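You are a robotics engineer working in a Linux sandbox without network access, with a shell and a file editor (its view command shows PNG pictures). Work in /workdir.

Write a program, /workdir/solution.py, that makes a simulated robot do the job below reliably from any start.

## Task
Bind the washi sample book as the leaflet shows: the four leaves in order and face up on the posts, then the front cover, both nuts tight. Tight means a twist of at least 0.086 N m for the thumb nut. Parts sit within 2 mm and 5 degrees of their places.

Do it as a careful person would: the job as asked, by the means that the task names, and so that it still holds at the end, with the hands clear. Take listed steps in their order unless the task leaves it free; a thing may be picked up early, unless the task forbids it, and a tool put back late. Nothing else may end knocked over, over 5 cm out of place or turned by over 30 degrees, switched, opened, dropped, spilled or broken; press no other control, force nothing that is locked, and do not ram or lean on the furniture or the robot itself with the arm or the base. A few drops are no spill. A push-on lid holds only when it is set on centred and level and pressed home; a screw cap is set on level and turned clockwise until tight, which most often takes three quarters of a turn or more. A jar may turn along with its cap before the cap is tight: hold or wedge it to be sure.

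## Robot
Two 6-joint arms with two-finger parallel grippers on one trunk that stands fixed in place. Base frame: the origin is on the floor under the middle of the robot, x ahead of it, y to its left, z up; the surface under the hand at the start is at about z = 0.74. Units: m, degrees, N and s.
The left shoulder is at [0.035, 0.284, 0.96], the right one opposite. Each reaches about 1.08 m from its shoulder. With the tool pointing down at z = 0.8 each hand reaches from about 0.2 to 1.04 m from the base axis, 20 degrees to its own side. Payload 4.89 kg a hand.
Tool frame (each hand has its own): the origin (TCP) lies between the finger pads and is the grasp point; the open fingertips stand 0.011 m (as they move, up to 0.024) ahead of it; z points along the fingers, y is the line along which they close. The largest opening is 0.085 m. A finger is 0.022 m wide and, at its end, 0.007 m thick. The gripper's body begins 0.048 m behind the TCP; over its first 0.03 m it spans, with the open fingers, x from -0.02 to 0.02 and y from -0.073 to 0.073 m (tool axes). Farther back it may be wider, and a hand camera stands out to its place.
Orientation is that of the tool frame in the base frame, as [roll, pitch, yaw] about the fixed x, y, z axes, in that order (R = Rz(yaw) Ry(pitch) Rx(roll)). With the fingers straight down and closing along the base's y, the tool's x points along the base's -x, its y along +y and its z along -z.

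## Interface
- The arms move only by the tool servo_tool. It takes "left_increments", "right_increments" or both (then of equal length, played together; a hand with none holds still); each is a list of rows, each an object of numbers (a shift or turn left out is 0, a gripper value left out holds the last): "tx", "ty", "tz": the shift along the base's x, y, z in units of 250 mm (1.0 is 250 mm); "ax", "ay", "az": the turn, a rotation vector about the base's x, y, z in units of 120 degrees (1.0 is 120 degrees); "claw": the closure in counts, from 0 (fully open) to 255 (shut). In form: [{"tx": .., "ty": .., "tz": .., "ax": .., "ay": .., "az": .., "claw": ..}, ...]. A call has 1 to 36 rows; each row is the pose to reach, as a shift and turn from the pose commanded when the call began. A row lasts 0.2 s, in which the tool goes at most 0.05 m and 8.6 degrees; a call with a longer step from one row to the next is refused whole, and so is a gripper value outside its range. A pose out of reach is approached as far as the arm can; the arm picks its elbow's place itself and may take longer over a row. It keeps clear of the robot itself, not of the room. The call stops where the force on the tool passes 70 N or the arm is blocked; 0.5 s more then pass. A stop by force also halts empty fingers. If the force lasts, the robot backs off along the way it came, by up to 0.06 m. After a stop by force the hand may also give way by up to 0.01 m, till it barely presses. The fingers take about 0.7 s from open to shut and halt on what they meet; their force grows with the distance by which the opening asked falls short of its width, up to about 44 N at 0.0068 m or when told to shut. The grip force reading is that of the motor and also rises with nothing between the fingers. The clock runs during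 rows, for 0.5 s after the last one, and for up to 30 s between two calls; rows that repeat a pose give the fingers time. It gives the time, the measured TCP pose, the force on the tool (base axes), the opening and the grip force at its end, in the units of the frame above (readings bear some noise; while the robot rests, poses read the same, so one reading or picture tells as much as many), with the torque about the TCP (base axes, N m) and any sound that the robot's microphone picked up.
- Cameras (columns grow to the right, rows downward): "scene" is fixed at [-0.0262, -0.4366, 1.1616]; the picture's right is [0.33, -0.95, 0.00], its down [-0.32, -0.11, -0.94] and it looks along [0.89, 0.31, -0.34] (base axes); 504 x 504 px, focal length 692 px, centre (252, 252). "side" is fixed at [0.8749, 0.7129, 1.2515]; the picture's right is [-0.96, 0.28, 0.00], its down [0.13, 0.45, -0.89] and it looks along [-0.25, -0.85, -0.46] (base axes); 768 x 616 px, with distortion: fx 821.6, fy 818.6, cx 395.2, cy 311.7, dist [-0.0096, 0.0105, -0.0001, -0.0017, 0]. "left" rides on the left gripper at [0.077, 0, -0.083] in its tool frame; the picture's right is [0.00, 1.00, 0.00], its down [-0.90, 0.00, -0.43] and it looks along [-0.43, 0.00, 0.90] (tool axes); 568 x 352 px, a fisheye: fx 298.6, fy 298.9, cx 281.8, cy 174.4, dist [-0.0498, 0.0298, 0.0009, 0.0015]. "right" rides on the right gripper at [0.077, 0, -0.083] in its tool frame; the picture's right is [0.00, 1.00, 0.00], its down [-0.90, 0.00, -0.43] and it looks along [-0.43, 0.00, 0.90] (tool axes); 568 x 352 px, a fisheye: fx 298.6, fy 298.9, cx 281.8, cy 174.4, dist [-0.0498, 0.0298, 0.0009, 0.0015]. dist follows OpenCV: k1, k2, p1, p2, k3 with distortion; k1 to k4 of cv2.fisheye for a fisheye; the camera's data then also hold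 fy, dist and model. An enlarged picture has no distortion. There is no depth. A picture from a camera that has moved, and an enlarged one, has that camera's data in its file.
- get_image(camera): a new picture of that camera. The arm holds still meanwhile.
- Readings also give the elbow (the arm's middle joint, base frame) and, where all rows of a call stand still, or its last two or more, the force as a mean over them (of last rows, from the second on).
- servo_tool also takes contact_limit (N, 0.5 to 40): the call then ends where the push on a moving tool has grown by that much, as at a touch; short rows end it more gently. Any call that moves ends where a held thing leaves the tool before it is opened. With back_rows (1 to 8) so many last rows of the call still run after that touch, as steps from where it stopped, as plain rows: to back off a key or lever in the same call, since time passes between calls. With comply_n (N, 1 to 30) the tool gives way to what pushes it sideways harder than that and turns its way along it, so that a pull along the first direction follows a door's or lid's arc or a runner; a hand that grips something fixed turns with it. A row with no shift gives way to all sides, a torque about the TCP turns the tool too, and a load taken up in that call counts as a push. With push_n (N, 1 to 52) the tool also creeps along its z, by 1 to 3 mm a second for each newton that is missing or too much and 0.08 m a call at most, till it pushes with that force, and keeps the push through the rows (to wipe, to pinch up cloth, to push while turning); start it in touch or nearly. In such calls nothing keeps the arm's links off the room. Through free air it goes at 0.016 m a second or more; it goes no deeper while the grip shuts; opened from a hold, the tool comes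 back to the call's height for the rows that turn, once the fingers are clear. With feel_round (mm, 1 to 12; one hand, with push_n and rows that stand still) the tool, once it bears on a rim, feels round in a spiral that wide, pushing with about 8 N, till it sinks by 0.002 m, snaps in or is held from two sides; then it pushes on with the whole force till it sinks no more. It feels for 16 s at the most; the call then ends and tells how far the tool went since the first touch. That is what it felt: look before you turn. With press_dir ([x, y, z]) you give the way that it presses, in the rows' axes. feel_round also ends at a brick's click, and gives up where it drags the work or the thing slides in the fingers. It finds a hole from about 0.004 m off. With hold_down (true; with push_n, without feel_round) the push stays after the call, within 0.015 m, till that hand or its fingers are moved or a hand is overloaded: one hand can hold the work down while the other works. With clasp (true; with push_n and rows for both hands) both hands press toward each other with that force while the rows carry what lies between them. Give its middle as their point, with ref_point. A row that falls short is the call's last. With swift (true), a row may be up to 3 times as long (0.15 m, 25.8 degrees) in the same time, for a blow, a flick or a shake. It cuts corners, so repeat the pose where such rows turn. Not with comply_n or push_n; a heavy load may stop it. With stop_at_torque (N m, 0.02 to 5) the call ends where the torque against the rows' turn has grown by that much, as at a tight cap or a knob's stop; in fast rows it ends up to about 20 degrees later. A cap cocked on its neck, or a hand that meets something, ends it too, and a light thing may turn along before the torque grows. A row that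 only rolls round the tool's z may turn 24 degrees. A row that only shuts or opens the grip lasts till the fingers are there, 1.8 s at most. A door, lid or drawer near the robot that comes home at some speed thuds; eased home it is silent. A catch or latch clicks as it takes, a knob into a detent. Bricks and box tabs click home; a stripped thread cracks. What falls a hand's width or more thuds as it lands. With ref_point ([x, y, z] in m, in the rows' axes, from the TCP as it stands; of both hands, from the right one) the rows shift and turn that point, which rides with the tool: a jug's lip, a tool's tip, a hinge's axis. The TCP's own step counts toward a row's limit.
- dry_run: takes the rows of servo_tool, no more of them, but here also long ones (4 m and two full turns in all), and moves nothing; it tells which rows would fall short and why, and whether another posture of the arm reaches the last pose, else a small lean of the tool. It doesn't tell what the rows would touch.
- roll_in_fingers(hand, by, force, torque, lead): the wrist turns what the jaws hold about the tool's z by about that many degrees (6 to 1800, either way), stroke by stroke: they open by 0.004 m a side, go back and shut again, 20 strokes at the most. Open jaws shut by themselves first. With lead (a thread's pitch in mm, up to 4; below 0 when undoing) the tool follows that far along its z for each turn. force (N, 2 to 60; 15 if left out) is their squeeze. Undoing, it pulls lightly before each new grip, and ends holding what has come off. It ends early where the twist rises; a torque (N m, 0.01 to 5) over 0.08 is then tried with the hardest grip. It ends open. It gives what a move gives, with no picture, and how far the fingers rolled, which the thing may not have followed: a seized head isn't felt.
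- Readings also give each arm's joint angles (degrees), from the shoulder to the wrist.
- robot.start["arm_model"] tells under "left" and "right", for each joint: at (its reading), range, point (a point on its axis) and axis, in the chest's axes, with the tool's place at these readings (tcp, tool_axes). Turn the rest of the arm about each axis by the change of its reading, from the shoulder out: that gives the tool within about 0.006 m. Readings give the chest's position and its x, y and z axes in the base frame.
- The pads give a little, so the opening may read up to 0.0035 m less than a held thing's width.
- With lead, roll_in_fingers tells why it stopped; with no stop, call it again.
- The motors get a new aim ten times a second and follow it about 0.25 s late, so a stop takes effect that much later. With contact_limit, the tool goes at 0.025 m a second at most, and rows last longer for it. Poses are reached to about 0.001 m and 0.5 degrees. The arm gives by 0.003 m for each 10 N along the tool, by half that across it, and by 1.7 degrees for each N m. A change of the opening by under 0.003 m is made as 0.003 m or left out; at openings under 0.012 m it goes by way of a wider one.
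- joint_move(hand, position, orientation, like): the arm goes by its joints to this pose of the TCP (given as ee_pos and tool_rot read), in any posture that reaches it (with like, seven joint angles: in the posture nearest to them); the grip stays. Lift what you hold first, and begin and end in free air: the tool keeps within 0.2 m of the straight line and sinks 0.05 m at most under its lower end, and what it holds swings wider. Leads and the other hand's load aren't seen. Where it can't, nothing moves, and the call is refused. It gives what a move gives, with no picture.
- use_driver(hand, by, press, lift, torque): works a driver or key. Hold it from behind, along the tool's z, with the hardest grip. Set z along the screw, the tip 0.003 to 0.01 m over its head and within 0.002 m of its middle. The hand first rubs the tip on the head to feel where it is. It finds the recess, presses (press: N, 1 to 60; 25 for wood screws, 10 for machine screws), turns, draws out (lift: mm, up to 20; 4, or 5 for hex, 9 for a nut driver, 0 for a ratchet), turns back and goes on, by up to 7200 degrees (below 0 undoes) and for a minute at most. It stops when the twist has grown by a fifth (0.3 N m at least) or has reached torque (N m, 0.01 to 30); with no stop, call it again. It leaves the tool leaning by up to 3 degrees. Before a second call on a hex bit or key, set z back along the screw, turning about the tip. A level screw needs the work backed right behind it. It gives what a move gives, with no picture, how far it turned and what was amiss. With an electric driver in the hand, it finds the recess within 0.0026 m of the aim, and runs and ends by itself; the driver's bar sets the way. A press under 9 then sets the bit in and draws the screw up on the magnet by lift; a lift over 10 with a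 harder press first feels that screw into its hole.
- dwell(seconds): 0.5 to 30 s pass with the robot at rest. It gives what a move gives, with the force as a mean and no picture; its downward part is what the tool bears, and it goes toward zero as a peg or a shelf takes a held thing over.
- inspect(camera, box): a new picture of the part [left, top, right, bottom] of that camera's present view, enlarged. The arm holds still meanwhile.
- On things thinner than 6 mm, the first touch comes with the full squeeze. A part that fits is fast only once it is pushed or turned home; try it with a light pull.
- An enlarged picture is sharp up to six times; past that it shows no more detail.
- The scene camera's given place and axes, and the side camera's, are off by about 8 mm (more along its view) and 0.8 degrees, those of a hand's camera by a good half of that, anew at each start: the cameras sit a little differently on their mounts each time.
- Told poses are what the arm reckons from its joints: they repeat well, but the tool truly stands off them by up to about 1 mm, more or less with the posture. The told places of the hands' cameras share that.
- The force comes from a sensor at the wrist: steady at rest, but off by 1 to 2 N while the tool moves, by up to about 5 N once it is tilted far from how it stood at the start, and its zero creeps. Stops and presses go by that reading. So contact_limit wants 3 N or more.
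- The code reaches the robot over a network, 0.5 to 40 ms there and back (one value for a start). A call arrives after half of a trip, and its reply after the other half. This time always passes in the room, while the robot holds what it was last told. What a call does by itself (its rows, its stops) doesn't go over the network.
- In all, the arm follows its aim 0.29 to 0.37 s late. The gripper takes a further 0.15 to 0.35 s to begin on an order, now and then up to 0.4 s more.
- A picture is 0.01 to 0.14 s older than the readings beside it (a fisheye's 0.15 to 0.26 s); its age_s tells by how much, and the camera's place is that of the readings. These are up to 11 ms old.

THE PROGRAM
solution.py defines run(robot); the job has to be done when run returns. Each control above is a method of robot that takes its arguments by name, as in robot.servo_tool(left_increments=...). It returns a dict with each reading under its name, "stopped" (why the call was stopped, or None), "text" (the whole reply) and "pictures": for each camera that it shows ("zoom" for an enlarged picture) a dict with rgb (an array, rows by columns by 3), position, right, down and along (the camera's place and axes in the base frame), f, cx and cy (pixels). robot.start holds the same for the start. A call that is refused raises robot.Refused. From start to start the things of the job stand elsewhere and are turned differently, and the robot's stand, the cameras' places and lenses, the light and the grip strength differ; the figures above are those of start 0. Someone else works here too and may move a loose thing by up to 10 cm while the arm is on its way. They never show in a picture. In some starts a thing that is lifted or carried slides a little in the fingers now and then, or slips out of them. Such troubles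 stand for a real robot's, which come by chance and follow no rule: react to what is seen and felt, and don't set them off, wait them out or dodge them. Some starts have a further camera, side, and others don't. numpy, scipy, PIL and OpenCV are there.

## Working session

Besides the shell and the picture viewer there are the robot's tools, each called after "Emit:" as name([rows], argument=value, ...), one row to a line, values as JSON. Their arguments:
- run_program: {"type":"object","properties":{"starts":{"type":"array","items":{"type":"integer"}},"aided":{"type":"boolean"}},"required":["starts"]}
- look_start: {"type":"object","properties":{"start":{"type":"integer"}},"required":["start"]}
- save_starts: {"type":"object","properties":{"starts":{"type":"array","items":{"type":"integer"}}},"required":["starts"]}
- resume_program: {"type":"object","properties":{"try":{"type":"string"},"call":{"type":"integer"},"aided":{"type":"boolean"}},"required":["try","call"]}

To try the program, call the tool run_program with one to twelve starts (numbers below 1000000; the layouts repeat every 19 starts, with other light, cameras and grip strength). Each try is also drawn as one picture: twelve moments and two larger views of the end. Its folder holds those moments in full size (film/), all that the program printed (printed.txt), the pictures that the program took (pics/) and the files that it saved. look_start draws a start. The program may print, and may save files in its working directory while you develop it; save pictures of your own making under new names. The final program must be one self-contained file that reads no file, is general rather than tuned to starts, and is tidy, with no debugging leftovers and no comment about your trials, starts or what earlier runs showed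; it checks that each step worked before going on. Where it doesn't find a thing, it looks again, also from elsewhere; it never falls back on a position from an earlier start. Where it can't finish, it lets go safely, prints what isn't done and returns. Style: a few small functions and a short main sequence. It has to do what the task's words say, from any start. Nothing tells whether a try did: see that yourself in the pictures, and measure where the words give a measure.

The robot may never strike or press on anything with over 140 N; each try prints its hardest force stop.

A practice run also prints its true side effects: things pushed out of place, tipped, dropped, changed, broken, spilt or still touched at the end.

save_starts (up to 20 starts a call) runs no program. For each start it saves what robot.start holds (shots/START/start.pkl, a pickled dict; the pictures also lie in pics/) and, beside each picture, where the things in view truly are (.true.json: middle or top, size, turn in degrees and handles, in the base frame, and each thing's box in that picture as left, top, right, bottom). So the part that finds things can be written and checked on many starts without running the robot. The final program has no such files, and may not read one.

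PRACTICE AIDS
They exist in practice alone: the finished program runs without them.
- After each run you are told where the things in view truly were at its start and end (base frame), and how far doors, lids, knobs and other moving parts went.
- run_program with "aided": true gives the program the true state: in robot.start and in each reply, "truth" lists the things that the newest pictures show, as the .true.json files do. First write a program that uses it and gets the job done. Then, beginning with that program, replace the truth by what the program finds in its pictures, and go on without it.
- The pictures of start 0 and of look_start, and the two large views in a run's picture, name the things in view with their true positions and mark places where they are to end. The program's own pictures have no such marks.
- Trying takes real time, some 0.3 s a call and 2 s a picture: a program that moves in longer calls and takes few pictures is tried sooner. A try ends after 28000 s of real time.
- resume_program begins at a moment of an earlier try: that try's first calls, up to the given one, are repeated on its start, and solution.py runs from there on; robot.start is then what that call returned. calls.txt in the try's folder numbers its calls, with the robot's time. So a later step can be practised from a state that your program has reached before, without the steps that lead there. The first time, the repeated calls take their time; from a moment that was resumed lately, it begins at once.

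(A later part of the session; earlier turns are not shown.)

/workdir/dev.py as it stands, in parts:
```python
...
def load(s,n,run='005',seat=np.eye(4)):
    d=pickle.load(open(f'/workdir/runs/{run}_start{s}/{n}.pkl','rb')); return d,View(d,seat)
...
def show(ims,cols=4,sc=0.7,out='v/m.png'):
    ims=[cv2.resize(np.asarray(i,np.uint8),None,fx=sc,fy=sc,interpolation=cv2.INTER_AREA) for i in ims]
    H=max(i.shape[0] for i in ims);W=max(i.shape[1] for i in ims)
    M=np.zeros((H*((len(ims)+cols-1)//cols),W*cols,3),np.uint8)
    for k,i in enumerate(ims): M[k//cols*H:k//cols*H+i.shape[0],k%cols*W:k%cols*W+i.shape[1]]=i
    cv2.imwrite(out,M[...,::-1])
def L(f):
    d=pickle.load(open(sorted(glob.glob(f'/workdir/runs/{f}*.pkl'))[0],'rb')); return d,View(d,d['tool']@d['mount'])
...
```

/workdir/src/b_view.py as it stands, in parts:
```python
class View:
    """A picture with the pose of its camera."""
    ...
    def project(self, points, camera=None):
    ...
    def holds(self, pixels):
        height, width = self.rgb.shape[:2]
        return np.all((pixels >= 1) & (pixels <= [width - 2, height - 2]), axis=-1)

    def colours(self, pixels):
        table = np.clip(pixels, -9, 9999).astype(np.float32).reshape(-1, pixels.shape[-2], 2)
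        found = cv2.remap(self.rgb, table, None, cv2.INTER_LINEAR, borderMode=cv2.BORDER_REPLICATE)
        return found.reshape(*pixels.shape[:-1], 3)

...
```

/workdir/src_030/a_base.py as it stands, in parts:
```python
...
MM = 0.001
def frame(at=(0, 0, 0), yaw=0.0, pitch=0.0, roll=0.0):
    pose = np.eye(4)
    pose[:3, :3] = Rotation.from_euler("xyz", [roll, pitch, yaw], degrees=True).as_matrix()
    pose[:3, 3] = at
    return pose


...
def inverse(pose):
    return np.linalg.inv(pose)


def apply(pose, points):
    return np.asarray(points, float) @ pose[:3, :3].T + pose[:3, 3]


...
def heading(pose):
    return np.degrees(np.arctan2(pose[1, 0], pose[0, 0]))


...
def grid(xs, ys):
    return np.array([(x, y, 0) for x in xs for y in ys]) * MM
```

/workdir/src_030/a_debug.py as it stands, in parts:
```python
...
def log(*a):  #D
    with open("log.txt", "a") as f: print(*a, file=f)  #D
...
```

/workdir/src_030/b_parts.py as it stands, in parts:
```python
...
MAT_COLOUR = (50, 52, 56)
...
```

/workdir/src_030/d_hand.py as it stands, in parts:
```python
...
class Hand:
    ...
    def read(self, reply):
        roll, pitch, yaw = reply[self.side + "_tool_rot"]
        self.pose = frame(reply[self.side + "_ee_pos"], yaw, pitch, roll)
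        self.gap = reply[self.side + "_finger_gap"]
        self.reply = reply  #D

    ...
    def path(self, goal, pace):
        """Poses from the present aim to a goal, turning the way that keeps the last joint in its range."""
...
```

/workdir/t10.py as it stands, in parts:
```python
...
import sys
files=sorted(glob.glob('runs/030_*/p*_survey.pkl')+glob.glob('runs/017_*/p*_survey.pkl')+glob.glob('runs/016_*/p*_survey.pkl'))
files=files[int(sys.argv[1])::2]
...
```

```bash
cd /workdir && grep -v '  pressed' runs/031_start29/log.txt | awk '/RECOVER/{c++} c>=1' | head -70 | cut -c1-230
```

```text
RECOVER
  pic 39 check_book right 454.2 land [-0.47 -0.29  0.2 ]
  measure front cover (683.6 11.3 762.2 yaw 2.71 tilt 0.00) [0.75 0.99 1.   1.   0.   0.75] like 0.88 True
  post [ 0.35 -0.65  0.  ] margin 1.88
  post [0.7 0.6 0. ] margin 2.02
  book (677.8 9.4 750.7 yaw 6.69 tilt 0.00) -> (684.3 11.3 751.2 yaw 3.49 tilt 0.00)
  pic 40 survey left 463.7 land [ 0.6 -0.6 -0.5]
spot thumb nut [('(641.8 25.8 758.7 yaw 0.00 tilt 0.00)', 0.63), ('(926.8 -207.2 758.7 yaw 0.00 tilt 0.00)', 0.52)]
   STOP right 471.9 SHORT off [-99.71 -32.61  34.11] F [0.1, 3.5, 2.6] T [-0.41, -0.03, 0.13] gap 0.0852 grip 0.1
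  pic 41 look_down right 471.9 land [0. 0. 0.]
  grooves 0.51
  collar [np.float64(0.08333333333333333), np.float64(1.0)]
  below [] (925.9 -230.4 757.2 yaw 165.46 tilt 90.00)
   STOP right 472.8 SHORT off [-97.96  -9.34  34.01] F [-1.5, 2.2, 3.1] T [-0.37, -0.11, -0.01] gap 0.0852 grip 0.8
  pic 42 look_down right 472.8 land [0. 0. 0.]
  grooves 0.51
  collar [np.float64(0.08333333333333333), np.float64(1.0)]
  below [] (927.6 -231.3 757.2 yaw 165.48 tilt 90.00)
nutgrip 165 18 -6 cost 0.83
   STOP right 477.9 stopped in row 3 (right hand): the force on the tool changed by as much as was asked; the commanded pose now l off [ 0.07  0.   19.2 ] F [-1.0, 0.9, 0.7] T [-0.1, -0.04, 0.01] gap 0.0300 grip 0.0
gripped nut -3.2 F [-0.6, 0.4, 0.8] T [-0.06, -0.07, 0.02] gap 0.0148 grip 0.1
RECOVER
  pic 43 check_book right 486.1 land [ 0.41 -0.51  0.8 ]
  measure front cover (683.8 11.3 762.1 yaw 2.72 tilt 0.00) [0.68 1.   1.   1.   0.   0.67] like 0.88 True
  post [-2.05 -1.5   0.  ] margin 2.32
  post [0.65 0.65 0.  ] margin 1.87
  book (684.3 11.3 751.2 yaw 3.49 tilt 0.00) -> (684.2 11.6 751.1 yaw 3.11 tilt 0.00)
  pic 44 look_down left 495.8 land [ 0.51 -0.97 -0.06]
  grooves 0.00
  below [] None
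   STOP right 505.3 SHORT off [-101.34  -29.55   34.81] F [0.6, 2.4, 0.8] T [-0.3, 0.01, 0.17] gap 0.0852 grip 0.0
  pic 45 look_down right 505.3 land [0. 0. 0.]
  grooves 0.13
  below [] None
  pic 46 survey right 509.3 land [ 0.2 -0.1  0. ]
spot thumb nut [('(439.1 -108.3 759.2 yaw 0.00 tilt 0.00)', 0.91), ('(648.1 30.7 759.2 yaw 0.00 tilt 0.00)', 0.56)]
  pic 47 look_down left 516.6 land [ 0.57 -1.23 -0.26]
  grooves 0.02
  below ['(439.1 -107.3 758.7 yaw 0.00 tilt 0.00)'] None
nutgrip 138 18 0 cost 0.00
  pic 48 stands_upright left 519.2 land [ 0.81 -0.42  0.3 ]
  nut (439.1 -107.3 758.7 yaw 137.62 tilt 0.00) -> (438.7 -107.2 759.6 yaw 137.62 tilt 0.57) [0.9 1. ]
gripped nut -0.0 F [-0.4, 0.6, 0.7] T [-0.05, -0.09, 0.03] gap 0.0180 grip 20.4
   STOP left 526.7 stopped in row 6 (left hand): the held thing left the tool; the commanded pose is now the measured one off [ 0.91 -0.62 -0.29] F [-0.5, 0.5, -0.1] T [-0.07, -0.08, 0.01] gap 0.0148 grip 0.1
RECOVER
  pic 49 check_book right 536.3 land [-0.02  0.51 -0.3 ]
  measure front cover (683.6 11.2 761.9 yaw 2.81 tilt 0.00) [0.57 0.99 1.   1.   0.   0.58] like 0.88 True
  post [-2.1 -1.5  0. ] margin 2.28
  post [0.6 0.7 0. ] margin 1.88
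  book (684.2 11.6 751.1 yaw 3.11 tilt 0.00) -> (684.1 11.6 750.9 yaw 3.23 tilt 0.00)
  pic 50 look_down left 546.2 land [0.03 0.05 0.04]
  grooves 0.02
  below ['(439.0 -106.9 758.7 yaw 0.00 tilt 0.00)'] None
nutgrip 138 18 0 cost 0.00
  pic 51 stands_upright left 548.9 land [-0.2  0.   0.2]
  nut (439.0 -106.9 758.7 yaw 137.64 tilt 0.00) -> (439.1 -106.7 759.6 yaw 137.64 tilt 0.39) [0.98 1.  ]
gripped nut -0.0 F [-0.2, 0.5, 0.4] T [-0.04, -0.05, -0.02] gap 0.0180 grip 20.4
  pic 52 set_nut left 560.4 land [-0.29 -0.07 -0.4 ]
  measure front cover (684.0 10.9 761.2 yaw 3.10 tilt 0.00) [0.61 1.   1.   1.   0.   0.83] like 0.89 True
  post [-1.95 -1.8   0.  ] margin 2.40
  post [0.65 0.65 0.  ] margin 1.77
  book (684.1 11.6 750.9 yaw 3.23 tilt 0.00) -> (684.4 11.3 750.2 yaw 3.49 tilt 0.00)
  pic 53 set_nut left 563.0 land [-0.36 -0.02  0.21]
  nut (728.8 14.0 785.4 yaw 93.44 tilt 0.10) -> (728.7 13.7 785.7 yaw 93.44 tilt 0.14) [0.88 1.  ]
  post [ 0.25 -0.05  0.  ] margin 2.32
held (-0.0 0.1 18.0 yaw 0.07 tilt 0.09)
   aim [ 0.03  0.18 -0.3 ] yaw -0.00
   STOP left 566.5 stopped in row 8 (left hand): the force on the tool changed by as much as was asked; the commanded pose now li off [ 0.   -0.25  3.7 ] F [-0.7, 0.8, 1.1] T [-0.12, -0.13, 0.01] gap 0.0180 grip 20.0
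set sunk 1.80 [-0.03 -0.31] F [-0.7, 0.8, 1.1] T [-0.12, -0.13, 0.01] gap 0.0180 grip 20.0
  pic 54 screw_down left 573.0 land [-0.06 -0.12 -0.1 ]
```

```bash
cd /workdir && python3 - <<'P'
from dev import *
ims=[]
for n in ['p040','p041','p045','p046']:
    d,v=L('031_start29/'+n)
    i=np.ascontiguousarray(v.picture['rgb']).copy()
    p=v.project(np.array([[.9268,-.2072,.7587]]))[0]
    cv2.circle(i,tuple(p.astype(int).tolist()),10,(255,0,0),1)
    ims.append(cv2.resize(i,None,fx=500/i.shape[0],fy=500/i.shape[0]))
show(ims,2,1.0)
P
grep -n "" runs/031_start38/calls.txt | sed -n '60,90p' | cut -c1-250
```

```text
60:60 133.4 s servo_tool
61:61 135.2 s servo_tool
62:62 136.8 s servo_tool
63:63 139.4 s servo_tool
64:64 139.4 s inspect
65:65 141.3 s servo_tool
66:66 142.7 s servo_tool
67:67 144.7 s servo_tool
68:68 145.7 s servo_tool
69:69 148.5 s servo_tool
70:70 150.3 s servo_tool
71:71 152.5 s servo_tool
72:72 152.5 s inspect
73:73 153.5 s servo_tool
74:74 154.3 s servo_tool
75:75 158.1 s servo_tool
76:76 163.7 s servo_tool
77:77 163.8 s inspect
78:78 169.9 s servo_tool
79:79 169.9 s get_image
80:80 176.5 s servo_tool
81:81 176.5 s inspect
82:82 179.4 s servo_tool
83:83 181.2 s servo_tool
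84:84 183.2 s servo_tool
85:85 184.9 s servo_tool
86:86 190.5 s servo_tool
87:87 190.5 s inspect
88:88 191.7 s servo_tool
89:89 194.5 s servo_tool
90:90 198.1 s servo_tool
```

View /workdir/v/m.png

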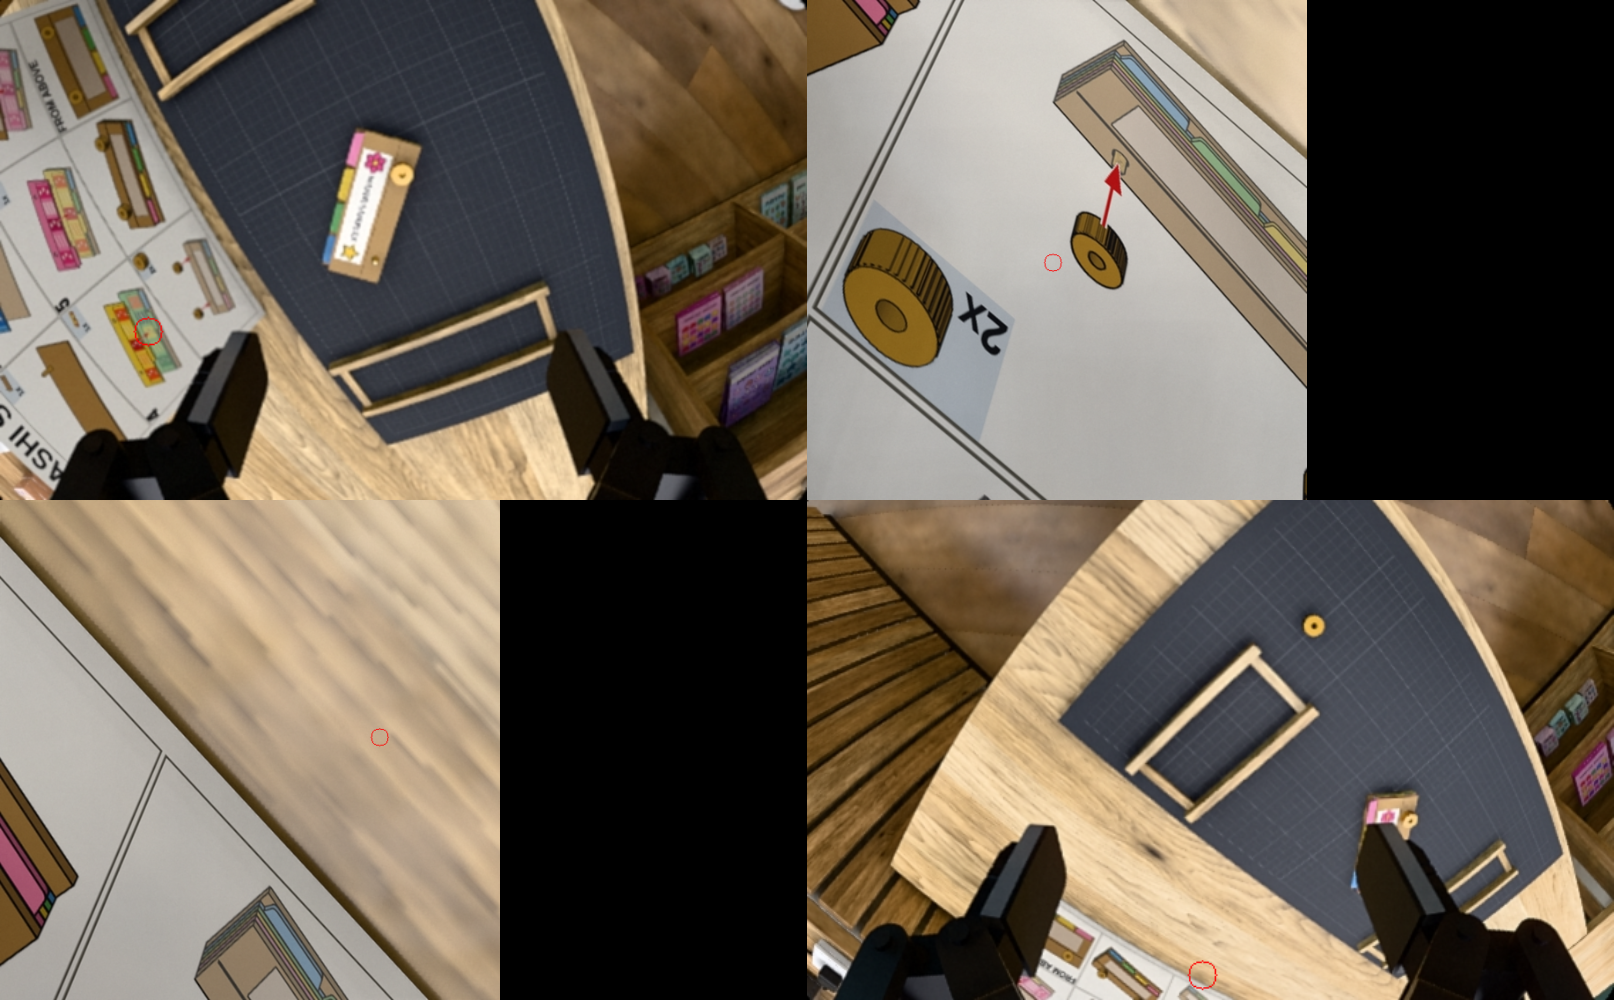

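View /workdir/runs/031_start29/film.png

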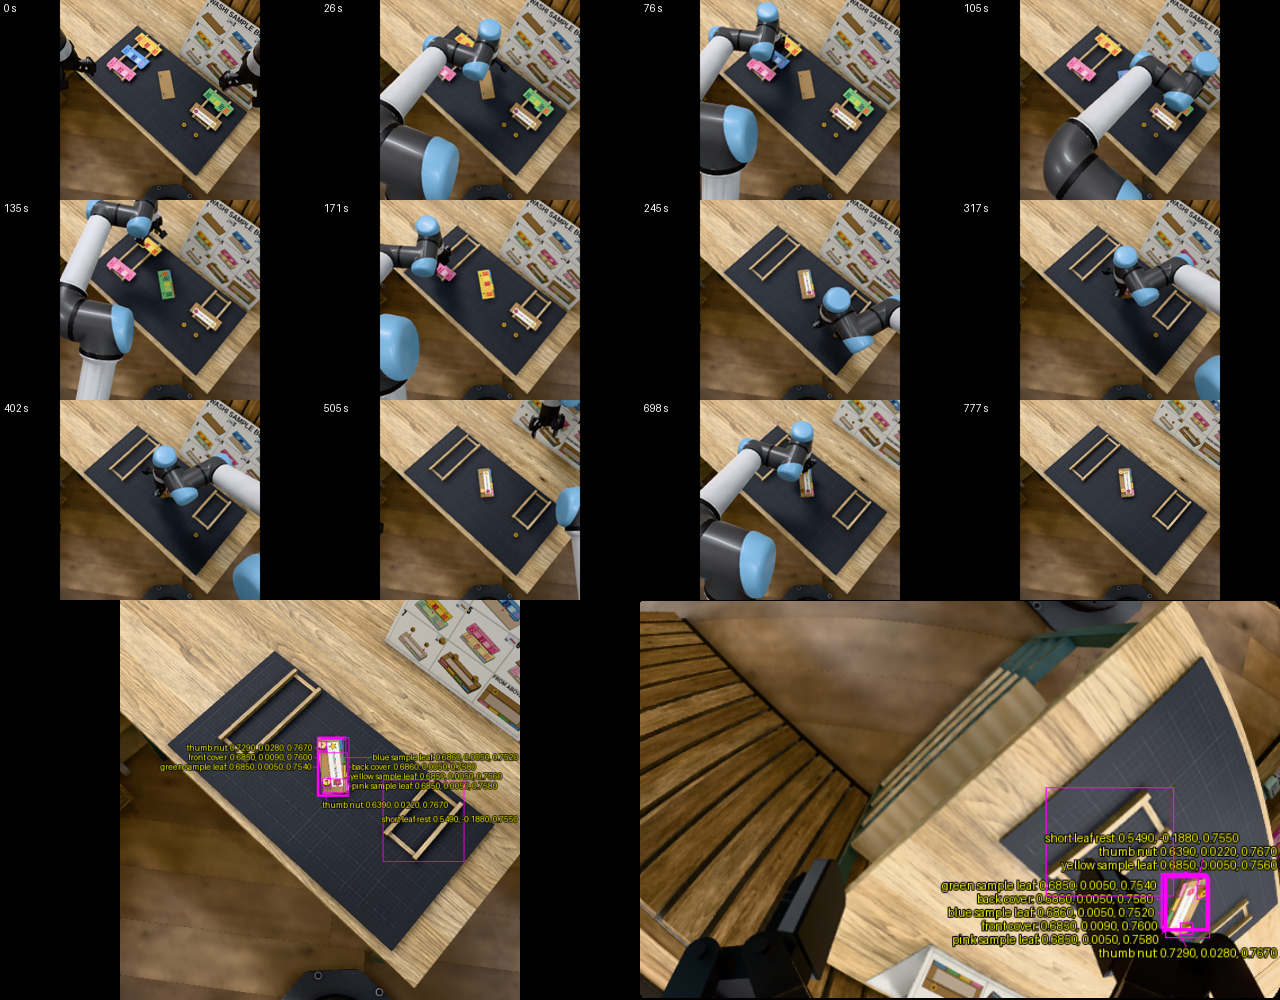

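```bash
cd /workdir && ls runs/031_start29/film; cat > fl.py <<'P'
import cv2,numpy as np,glob,sys
ims=[]
for d in sys.argv[1:]:
    fs=sorted(glob.glob(f'/workdir/runs/{d}/film/*.png'))
    a,b=cv2.imread(fs[0]),cv2.imread([f for f in fs if cv2.imread(f).shape==cv2.imread(fs[0]).shape][-1])
    i=cv2.resize(cv2.addWeighted(a,.5,b,.5,0),(480,480),interpolation=cv2.INTER_AREA)
    cv2.putText(i,d,(5,20),0,0.6,(0,255,255),2); ims.append(i)
while len(ims)%4: ims.append(ims[0]*0)
cv2.imwrite('/workdir/v/m.png',np.vstack([np.hstack(ims[k:k+4]) for k in range(0,len(ims),4)]))
P
python3 fl.py $(cd runs; ls -d 031_*)
```

```text
00_0s.png
01_26s.png
02_76s.png
03_105s.png
04_135s.png
05_171s.png
06_245s.png
07_317s.png
08_402s.png
09_505s.png
10_698s.png
11_777s.png
```

View /workdir/v/m.png

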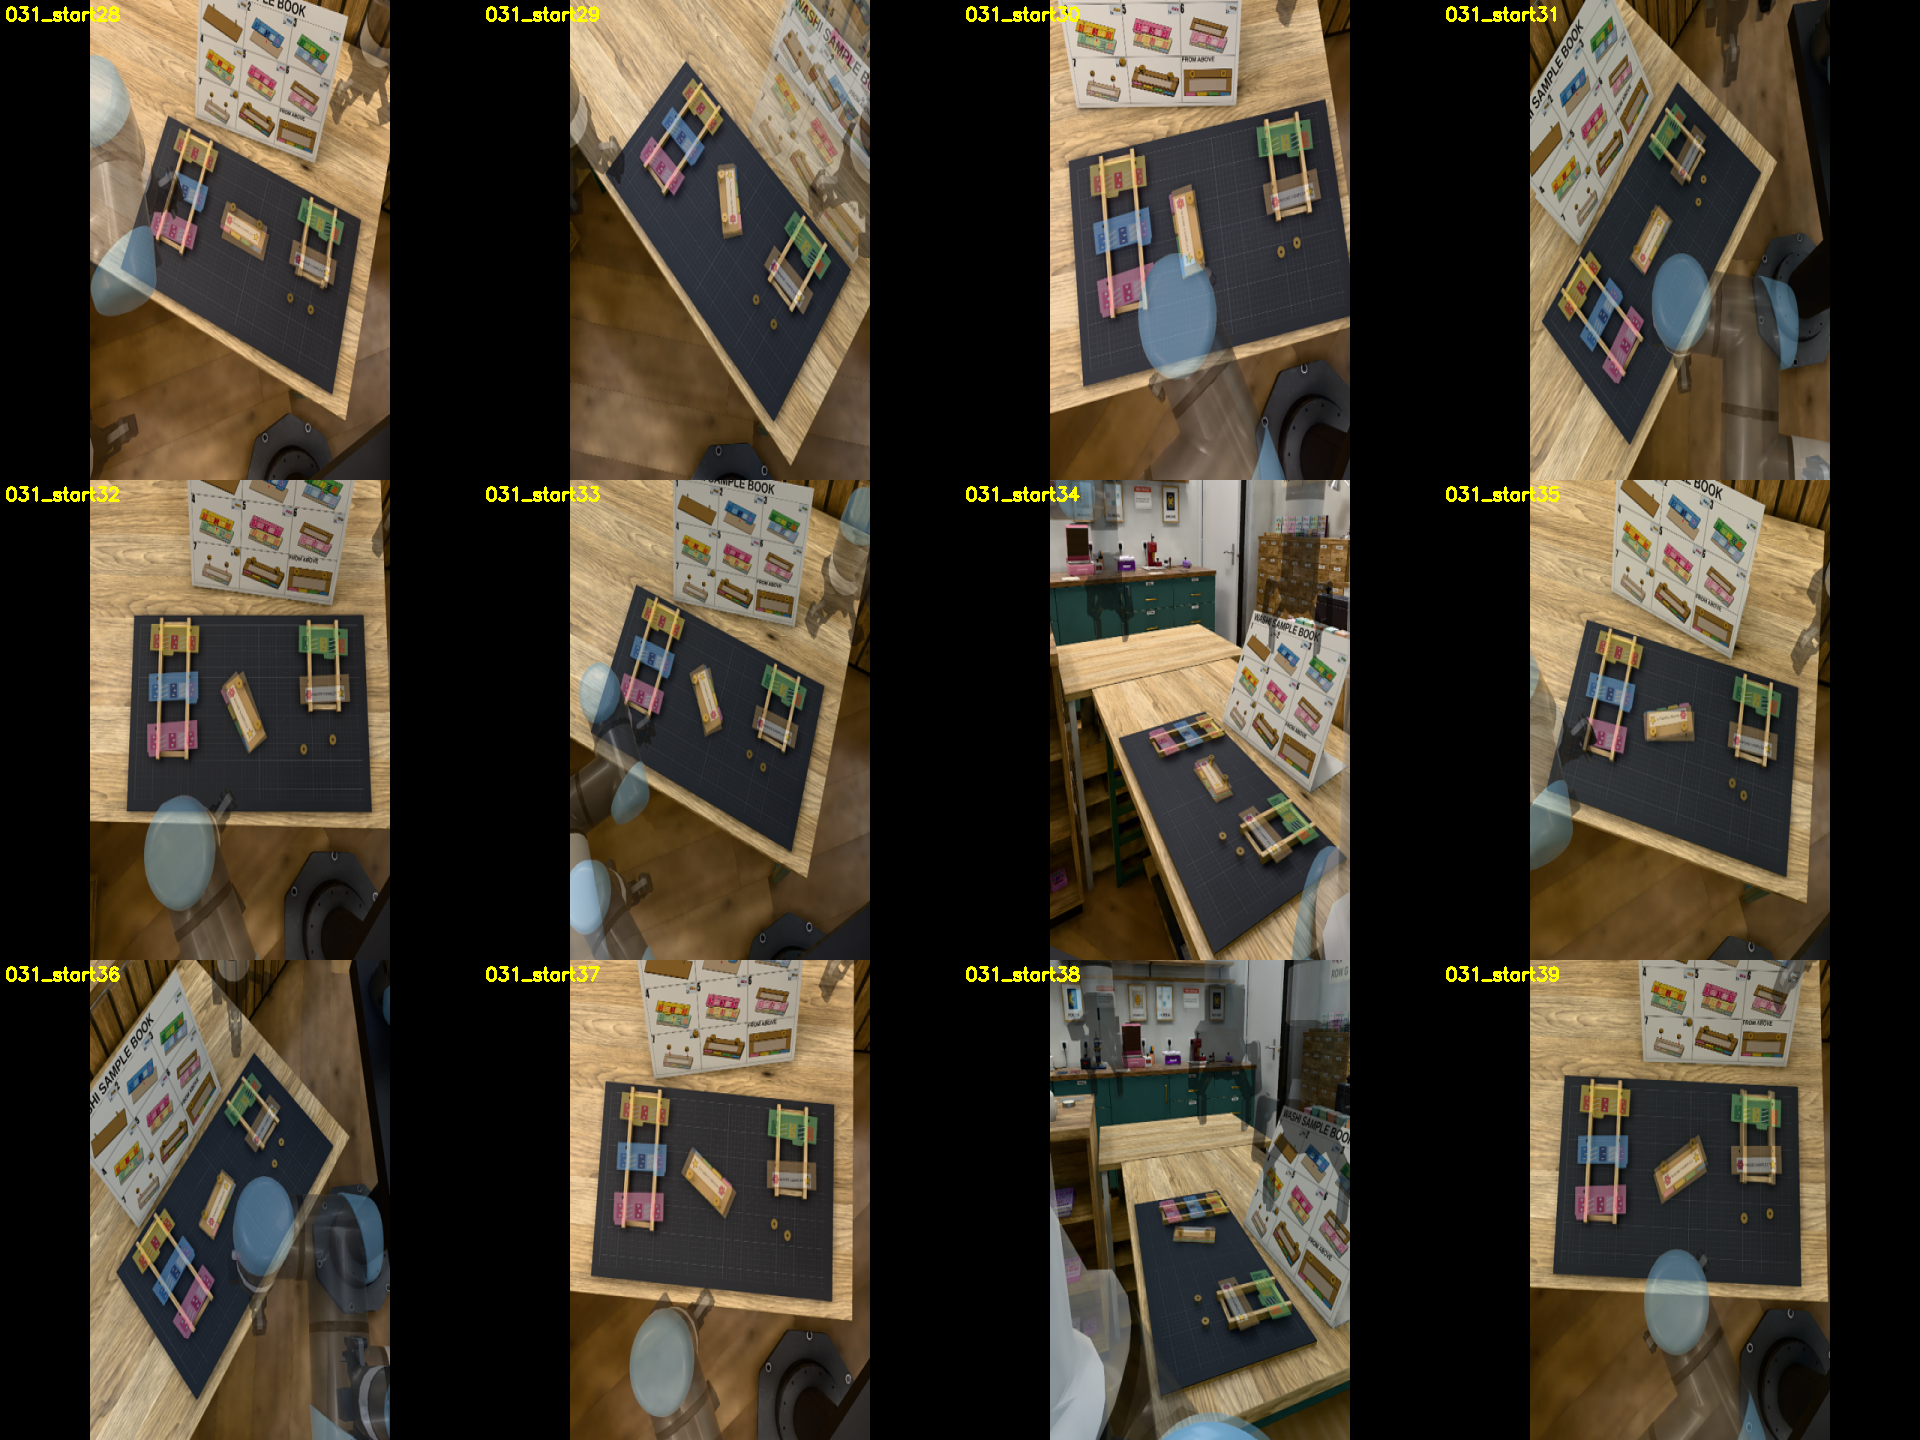

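```bash
cd /workdir && python3 - <<'P'
import json
t=json.load(open('shots/1/pics/000_scene.true.json'))
for x in (t if isinstance(t,list) else t.get('things',t)):
    if any(k in x['name'] for k in('mat','leaflet','rest')): print(x)
P
python3 - <<'P'
import sys; sys.path.insert(0,'/workdir')
from dev import *
files=sorted(glob.glob('/workdir/runs/03[01]_*/p*_survey.pkl'))
print(len(files))
ims=[]
for f in files[::5][:24]:
    d=pickle.load(open(f,'rb')); v=View(d,d['tool']@d['mount'])
    plan=v.plan(frame((0.66,0,d['mat'])),0.5,4*MM)
    ch=np.log(plan+15)-np.log(np.add(MAT_COLOUR,15)); sh=ch.mean(-1); chroma=np.linalg.norm(ch-sh[...,None],axis=-1)
    i=np.clip(plan,0,255).astype(np.uint8)
    m=(chroma<0.25)
    o=i.copy(); o[m&(sh>0.45)&(sh<0.6)]=(255,0,0); o[m&(sh>0.6)&(sh<0.9)]=(0,255,0); o[m&(sh<-0.4)]=(0,0,255)
    ims.append(o)
show(ims,6,1.2,'/workdir/v/m.png')
P
```

```text
{'name': 'sample book leaflet', 'centre': [0.832, -0.239, 0.873], 'size': [0.42, 0.193, 0.265], 'yaw': -135.0, 'tilt': 0, 'foot_top_z': [0.74, 1.005], 'box': [170, 0, 453, 126]}
{'name': 'short leaf rest', 'centre': [0.583, -0.157, 0.755], 'size': [0.09, 0.17, 0.014], 'yaw': -135.0, 'tilt': 0, 'foot_top_z': [0.748, 0.762], 'box': [349, 146, 412, 247]}
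{'name': 'long leaf rest', 'centre': [0.86, 0.175, 0.755], 'size': [0.09, 0.26, 0.014], 'yaw': -135.0, 'tilt': 0, 'foot_top_z': [0.748, 0.762], 'box': [84, 147, 147, 304]}
{'name': 'black work mat', 'centre': [0.679, 0.051, 0.744], 'size': [0.68, 0.36, 0.008], 'yaw': -135.0, 'tilt': 0, 'foot_top_z': [0.74, 0.748], 'box': [34, 141, 471, 362]}
108
```

View /workdir/v/m.png

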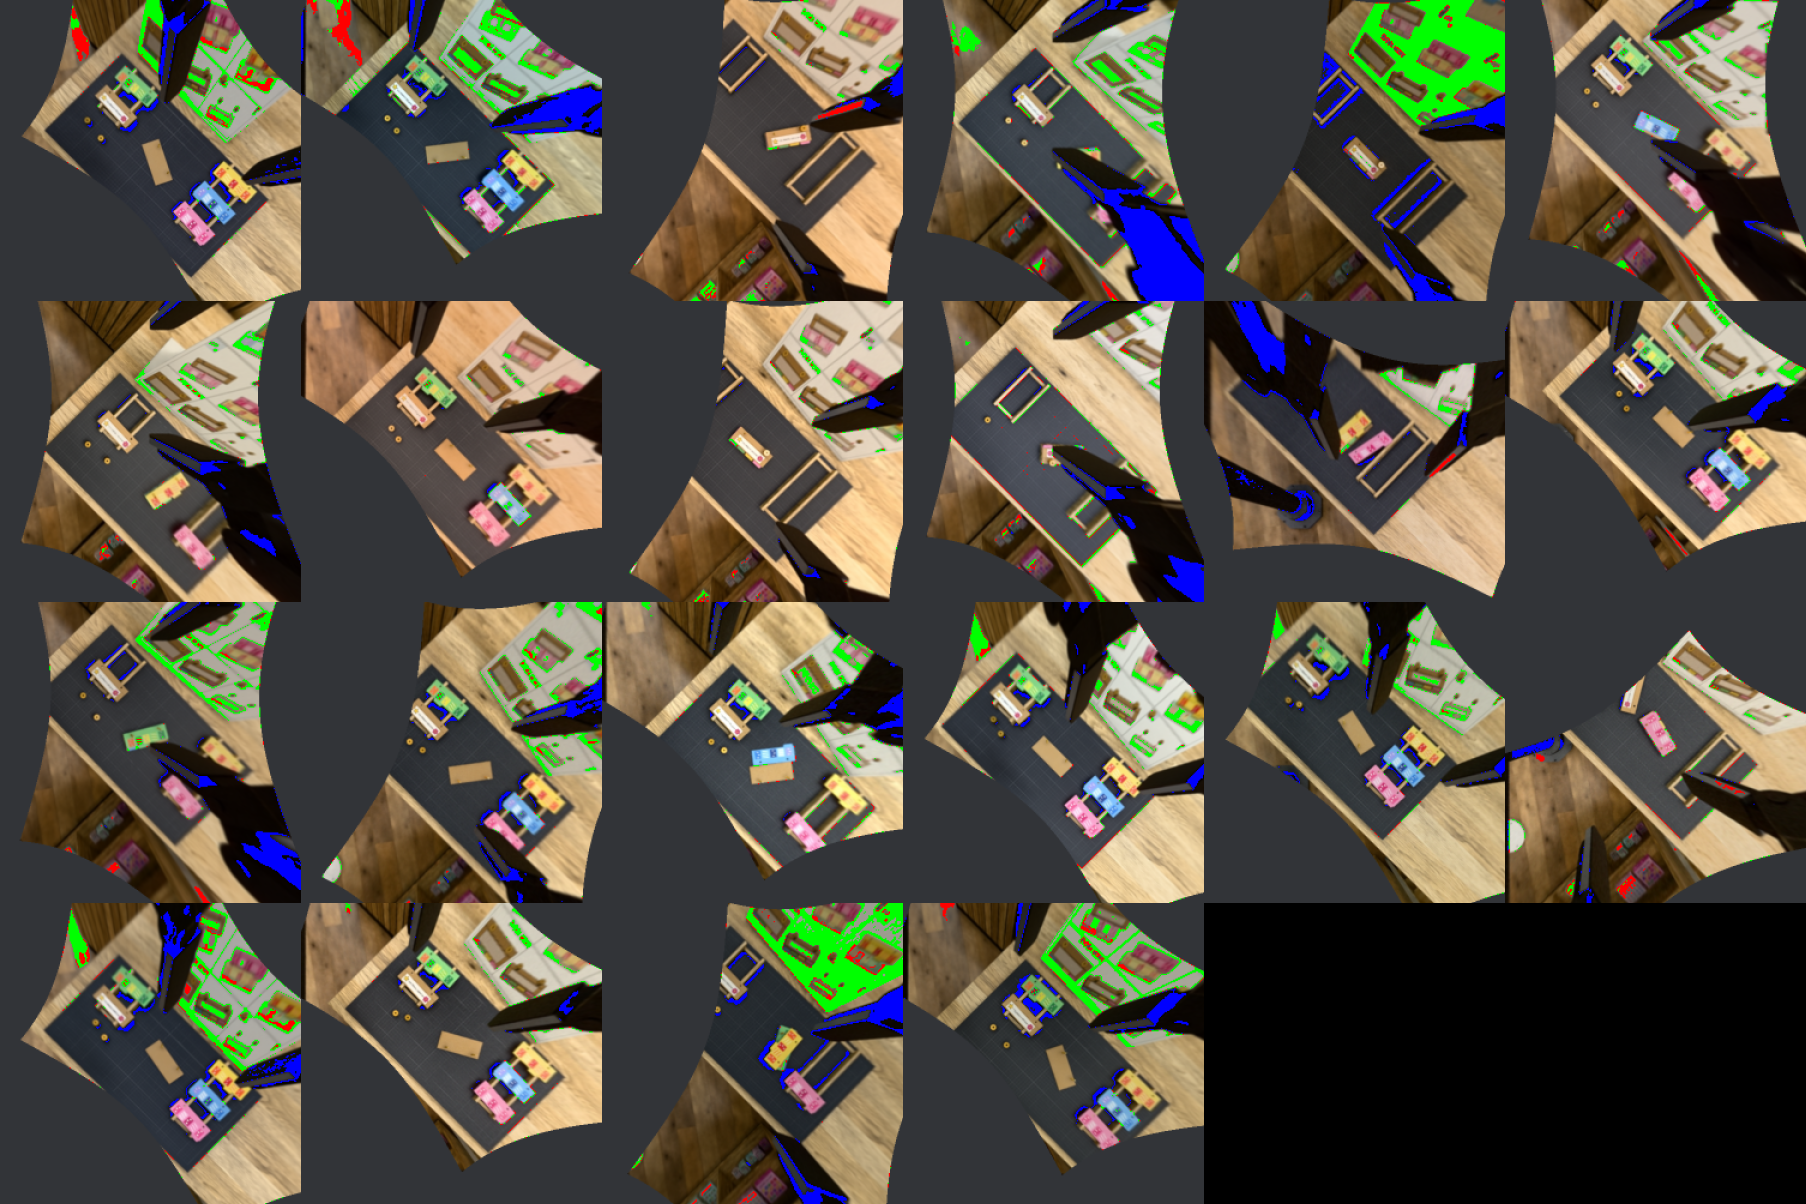

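```bash
cd /workdir && cat > t11.py <<'P'
from dev import *
import json
MAT_SIZE = np.array([0.68, 0.36])
def shading(view, points):
    change = np.log(view.colours(view.project(points)) + 15) - np.log(np.add(MAT_COLOUR, 15))
    shade = change.mean(-1)
    return shade, np.linalg.norm(change - shade[..., None], axis=-1)
def find_mat(views, plane):
    step, ticks = 5 * MM, range(-600, 601, 5)
    points = apply(plane, grid(ticks, ticks)).reshape(len(ticks), -1, 3).swapaxes(0, 1)
    light = 0
    for view in views:
        shade, _ = shading(view, points)
        light += view.holds(view.project(points)) * (shade > -0.5) * np.sign(shade - 0.5)
    pattern = np.pad(-np.ones(np.round(MAT_SIZE[::-1] / step).astype(int) + 1, np.float32), 6, constant_values=1)
    peaks = []
    for angle in range(180):
        turn = cv2.getRotationMatrix2D((len(light) // 2,) * 2, angle, 1)
        scores = cv2.matchTemplate(cv2.warpAffine(np.float32(light), turn, light.shape), pattern, cv2.TM_CCORR)
        _, score, _, (column, row) = cv2.minMaxLoc(scores)
        peaks.append((score, frame(yaw=angle) @ frame(np.array([column - scores.shape[1] // 2, row - scores.shape[0] // 2, 0]) * step)))
    return plane @ max(peaks, key=lambda peak: peak[0])[1]
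def truth(s):
    for f in glob.glob(f'/workdir/shots/{s%19}/pics/*.true.json'):
        for x in json.load(open(f)):
            if 'mat' in x['name']: return x
for r in sorted(glob.glob('runs/03[01]_*')+glob.glob('runs/017_*')):
    s=int(r.split('start')[1]); t=truth(s)
    fs=sorted(glob.glob(r+'/p*_survey.pkl')); vs=[]
    for f in fs:
        d=pickle.load(open(f,'rb')); vs.append(View(d,d['tool']@d['mount']))
    out=[]
    t0=time.time()
    for sub in (vs[:1],vs[:2],vs,vs[1:2],vs[2:3]):
        if not sub: continue
        m=find_mat(sub,frame((0.65,0,0.748)))
        e=inverse(frame([*t['centre'][:2],0.748],t['yaw']))@m
        out.append('(%4.0f %4.0f %4.0f)'%(e[0,3]/MM,e[1,3]/MM,(heading(e)+90)%180-90))
    print(r[5:],*out,'%.1f'%(time.time()-t0),flush=True)
P
python3 t11.py
```

```text
Traceback (most recent call last):
  File "/workdir/t11.py", line 28, in <module>
    s=int(r.split('start')[1]); t=truth(s)
                                  ~~~~~^^^
  File "/workdir/t11.py", line 26, in truth
    if 'mat' in x['name']: return x
                ~^^^^^^^^
TypeError: string indices must be integers, not 'str'
```

```bash
cd /workdir && sed -i "s/for x in json.load(open(f)):/for x in json.load(open(f))['things']:/" t11.py && python3 t11.py
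```

```text
017_start10 (   0   -0    1) (   0   -0    1) (  -0    5    0) (  -0   -0    0) (-163 -167   89) 0.8
017_start11 (   2    8    1) (  -2    7    0) (  -2    2    0) (  -2    2    0) (-311 -392    1) 0.8
017_start12 (  -5    4    0) (   0   -1    0) (   0   -1    0) (   5   -1    0) (   2   -1   -1) 0.7
017_start13 (  -3    2    0) (  -4    3    1) (  -3    2    0) ( -24    2    1) (-295 -380   -2) 0.8
017_start14 ( 287  135   58) (   0    1   -1) (   0    1   -1) (   0    1   -1) ( -60 -171   74) 0.8
017_start15 (  -7    8    0) (  -2    3    0) (  -2    3    0) (   3   -2    0) (-148 -166  -87) 0.7
017_start16 (-228 -400   -2) (-215 -395    0) (-290 -395    0) (  -0   -0    0) (-407 -303  -21) 0.8
017_start17 ( -10    0   -1) (  -5   -0   -1) (   0   -0   -1) (   0    4    0) (   5   -1    0) 0.8
017_start18 (  -9   10    0) (  -4    5    0) (   1    5    0) (   6   -0    0) (   1   -0    0) 0.7
017_start7 (   1   -6    0) (   1   -6    0) (   1   -1    0) (  -3   -7    1) ( -68 -146   80) 0.8
017_start8 (   2    3   -1) (   2    3   -1) (   2    2    0) (   2   -3    0) (-152 -164  -88) 0.7
017_start9 (  -5   -4    1) (  -0    1    0) (  -0    1    0) (  -0    1    0) (-110 -175   73) 0.8
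030_start20 (   2    6    0) (   2    1    0) (   2    1    0) (   2    1    0) (   1    2   -1) 0.7
030_start21 (   0    5    0) (   0    5    0) (   0    5    0) (   0   -0    0) (-155 -160   90) 0.7
030_start22 ( -10   -1    0) (   0   -1    0) (   0   -1    0) (   5   -1    0) (   5   -1    0) 0.7
030_start23 (   1   -2    0) (   1    3    0) (   1    3    0) (   1    3    0) ( -30 -135   73) 0.7
030_start24 (  -5   -1    0) (   0   -1    0) (   0   -1    0) (   0   -6    0) (  -5   -1    0) 0.7
030_start25 (   5    5    0) (  -0    5    0) (  -0   -0    0) (  -0   -0    0) (-178 -236   85) 0.7
030_start26 (   1   -6    0) (   1   -6    0) (   1   -1    0) (   1   -1    0) ( -32 -161   88) 0.7
030_start27 ( -13    1    1) (  -8   -3    0) (  -3    2    0) (   2   -3    0) (   7    2    0) 0.7
031_start28 (   0   -4    1) (   5    1    0) (   4    0   -1) (   5    1    0) (-166 -159   88) 0.7
031_start29 (  -5   -0    1) (  -5   -0    1) (  -0    5    0) (  -0   -0    0) (-152 -163  -89) 0.7
031_start30 (   3    2    0) (  -2    2    0) (  -2    2    0) (  -2    2    0) (-150 -139   66) 0.7
031_start31 ( -15   -1    0) (   0   -1    0) (   0   -1    0) (   5   -1    0) (   0   -1    0) 0.7
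031_start32 ( -13   12    0) (  -3    2    0) (   2    2    0) (  -3    2    0) (-303 -349  -24) 0.7
031_start33 (   6   -0    0) (   6   -0    0) (   1   -0    0) (   0    1   -1) ( -47 -183   73) 0.8
031_start34 ( -12   -8    1) (   3    3    0) (   3    3   -1) (   8    3   -1) (-149 -165  -89) 0.7
031_start35 (  -5    5    0) (  -0    5    0) (  -0   -0    0) (  -0   -0    0) (-290 -390    0) 0.7
031_start36 (   5    5   -1) (   0   -1    0) (   5   -1    0) (   0   -1    0) (   5    4    0) 0.7
031_start37 (   2    5   -1) (   1    5    0) (   1    5    0) (   6   -0    0) (   1   -0    0) 0.7
031_start38 (  -6   -4    0) (  -1   -4    0) (  -1    1    0) (   4    1    0) (-112 -296   78) 0.7
031_start39 (  -3   -4    0) (  -3   -4    0) (   2    1    0) (  -3   -4    0) (-150 -163  -89) 0.7
```

```bash
cd /workdir && python3 - <<'P'
s=open('t11.py').read()
s=s.replace("shade, _ = shading(view, points)","shade, tint = shading(view, points)").replace("np.sign(shade - 0.5)","np.where((shade > 0.55) | (tint > 0.35), 1, -1)")
s=s.replace("glob.glob('runs/017_*')","glob.glob('runs/01[67]_*')")
open('t11.py','w').write(s)
P
python3 t11.py
```

```text
016_start0 (  -6    1    0) (  -1    1    0) (  -1    1    0) (  -1    1    0) (   4    1    0) 0.8
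016_start2 (  -5    5    0) (   0   -0    0) (   0   -0    0) (   5   -5    0) (  10   -5    0) 0.7
016_start3 (   4   -0    1) (   5   -1    0) (   0   -1    0) (   5   -1    0) (   0   -1    0) 0.7
016_start4 (   1    3    0) (   1    3    0) (   1   -2    0) (   1   -2    0) (   6   -2    0) 0.7
016_start5 (  -4   -7    1) (  -5   -6    0) (  -5   -1    0) (   0   -6    0) (   0   -1    0) 0.7
016_start6 (   5    5    0) (  -0    5    0) (  -0   -0    0) (  -0   -0    0) (   5   -0    0) 0.7
017_start10 (   0   -0    1) (  -0   -0    0) (  -0   -0    0) (  -0   -0    0) (  -0   -0    0) 0.7
017_start11 (   7    3    1) (   2    3    1) (   3    2    0) (   3    2    0) (   2    3    1) 0.7
017_start12 (  -6   -0    1) (   0   -1    0) (   0   -1    0) (   5   -1    0) (   5   -1    0) 0.7
017_start13 (  -3    2    0) (  -4    3    1) (  -4    3    1) ( -24   -2    2) (   2   -3    0) 0.7
017_start14 (   1   -5    0) (   1   -5    0) (   1   -0    0) (   1   -5    0) ( 176   -0    0) 0.7
017_start15 (  -7    8    0) (  -2    3    0) (  -2   -2    0) (   3   -2    0) (  -2   -2    0) 0.7
017_start16 (-258 -419    5) (-241 -426    6) (   5   -0    0) (  -0   -0    0) ( 181 -159   88) 0.8
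017_start17 (  -5   -0   -1) (   0   -1    0) (   0   -1    0) (   0   -1    0) (   5   -1    0) 0.8
017_start18 (  -9    5    0) (  -4    5    0) (   1   -0    0) (   6   -0    0) (   1   -0    0) 0.7
017_start7 (   1   -6    0) (   1   -6    0) (   1   -1    0) (   2   -7    1) (   6   -1    0) 0.8
017_start8 (   2    3   -1) (   2    2    0) (   2    2    0) (   2   -3    0) (   2    2    0) 0.7
017_start9 (  -5   -4    1) (  -0    1    0) (  -0    1    0) (  -0    1    0) (  -0    1    0) 0.8
030_start20 (   2    6    0) (   2    1    0) (   2    1    0) (   2    1    0) (   2    1    0) 0.7
030_start21 (   0    5    0) (   0    5    0) (   0   -0    0) (   0   -0    0) (   0   -0    0) 0.7
030_start22 ( -10   -6    0) (  -1   -5    1) (   0   -1    0) (   5   -1    0) (   5   -1    0) 0.7
030_start23 (   1   -2    0) (   1   -2    0) (   1   -2    0) (   0   -3    1) (   6   -2    0) 0.7
030_start24 (  -5    5   -1) (   0   -1    0) (   0   -1    0) (   0   -6    0) (   0   -1    0) 0.7
030_start25 (   5    5    0) (  -0   -0    0) (  -0   -0    0) (  -0   -0    0) (   6   -1   -1) 0.7
030_start26 (  -4   -6    0) (   1   -6    0) (   1   -1    0) (   1   -1    0) (   1   -1    0) 0.8
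030_start27 ( -13    1    1) (  -8   -3    0) (  -3   -3    0) (  -3   -8    0) (   7    2    0) 0.7
031_start28 (   0   -4    1) (   5   -4    0) (  -0    1    0) (   5   -4    0) (   4    0   -1) 0.7
031_start29 (  -5   -0    1) (  -5   -0    1) (   0   -0    1) (  -0   -0    0) (   5   -0    1) 0.7
031_start30 (   3   -3    0) (   3    2    0) (   3    2    0) (   3    2    0) (   3    2    0) 0.8
031_start31 ( -15   -1    0) (   0   -1    0) (   0   -1    0) (   0   -1    0) (   0   -1    0) 0.7
031_start32 ( -13    7    0) (  -3    2    0) (   2    2    0) (  -3   -3    0) (   2    2    0) 0.8
031_start33 (   6   -0    0) (   6   -0    0) (   1   -0    0) (   1   -0    0) (   6   -0    0) 0.8
031_start34 ( -12   -8    1) (   2   -2   -1) (   3    3    0) (   8    3   -1) (   3   -2    0) 0.8
031_start35 (  -5   -0    0) (  -0   -0    0) (  -0   -0    0) (  -0   -0    0) (   5   -0    0) 0.8
031_start36 (   5   -1    0) (   0   -1    0) (   5   -1    0) (   0   -2    1) (   5   -1    0) 0.7
031_start37 (   1    5    0) (   1   -0    0) (   1   -0    0) (   6   -0    0) (   1   -0    0) 0.7
031_start38 (  -6   -9    0) (  -1   -4    0) (  -1   -4    0) (   4    1    0) (   4   -4    0) 0.7
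031_start39 (  -3   -4    0) (  -3   -4    0) (  -3    1    0) (   2   -4    0) (   2    1    0) 0.7
```

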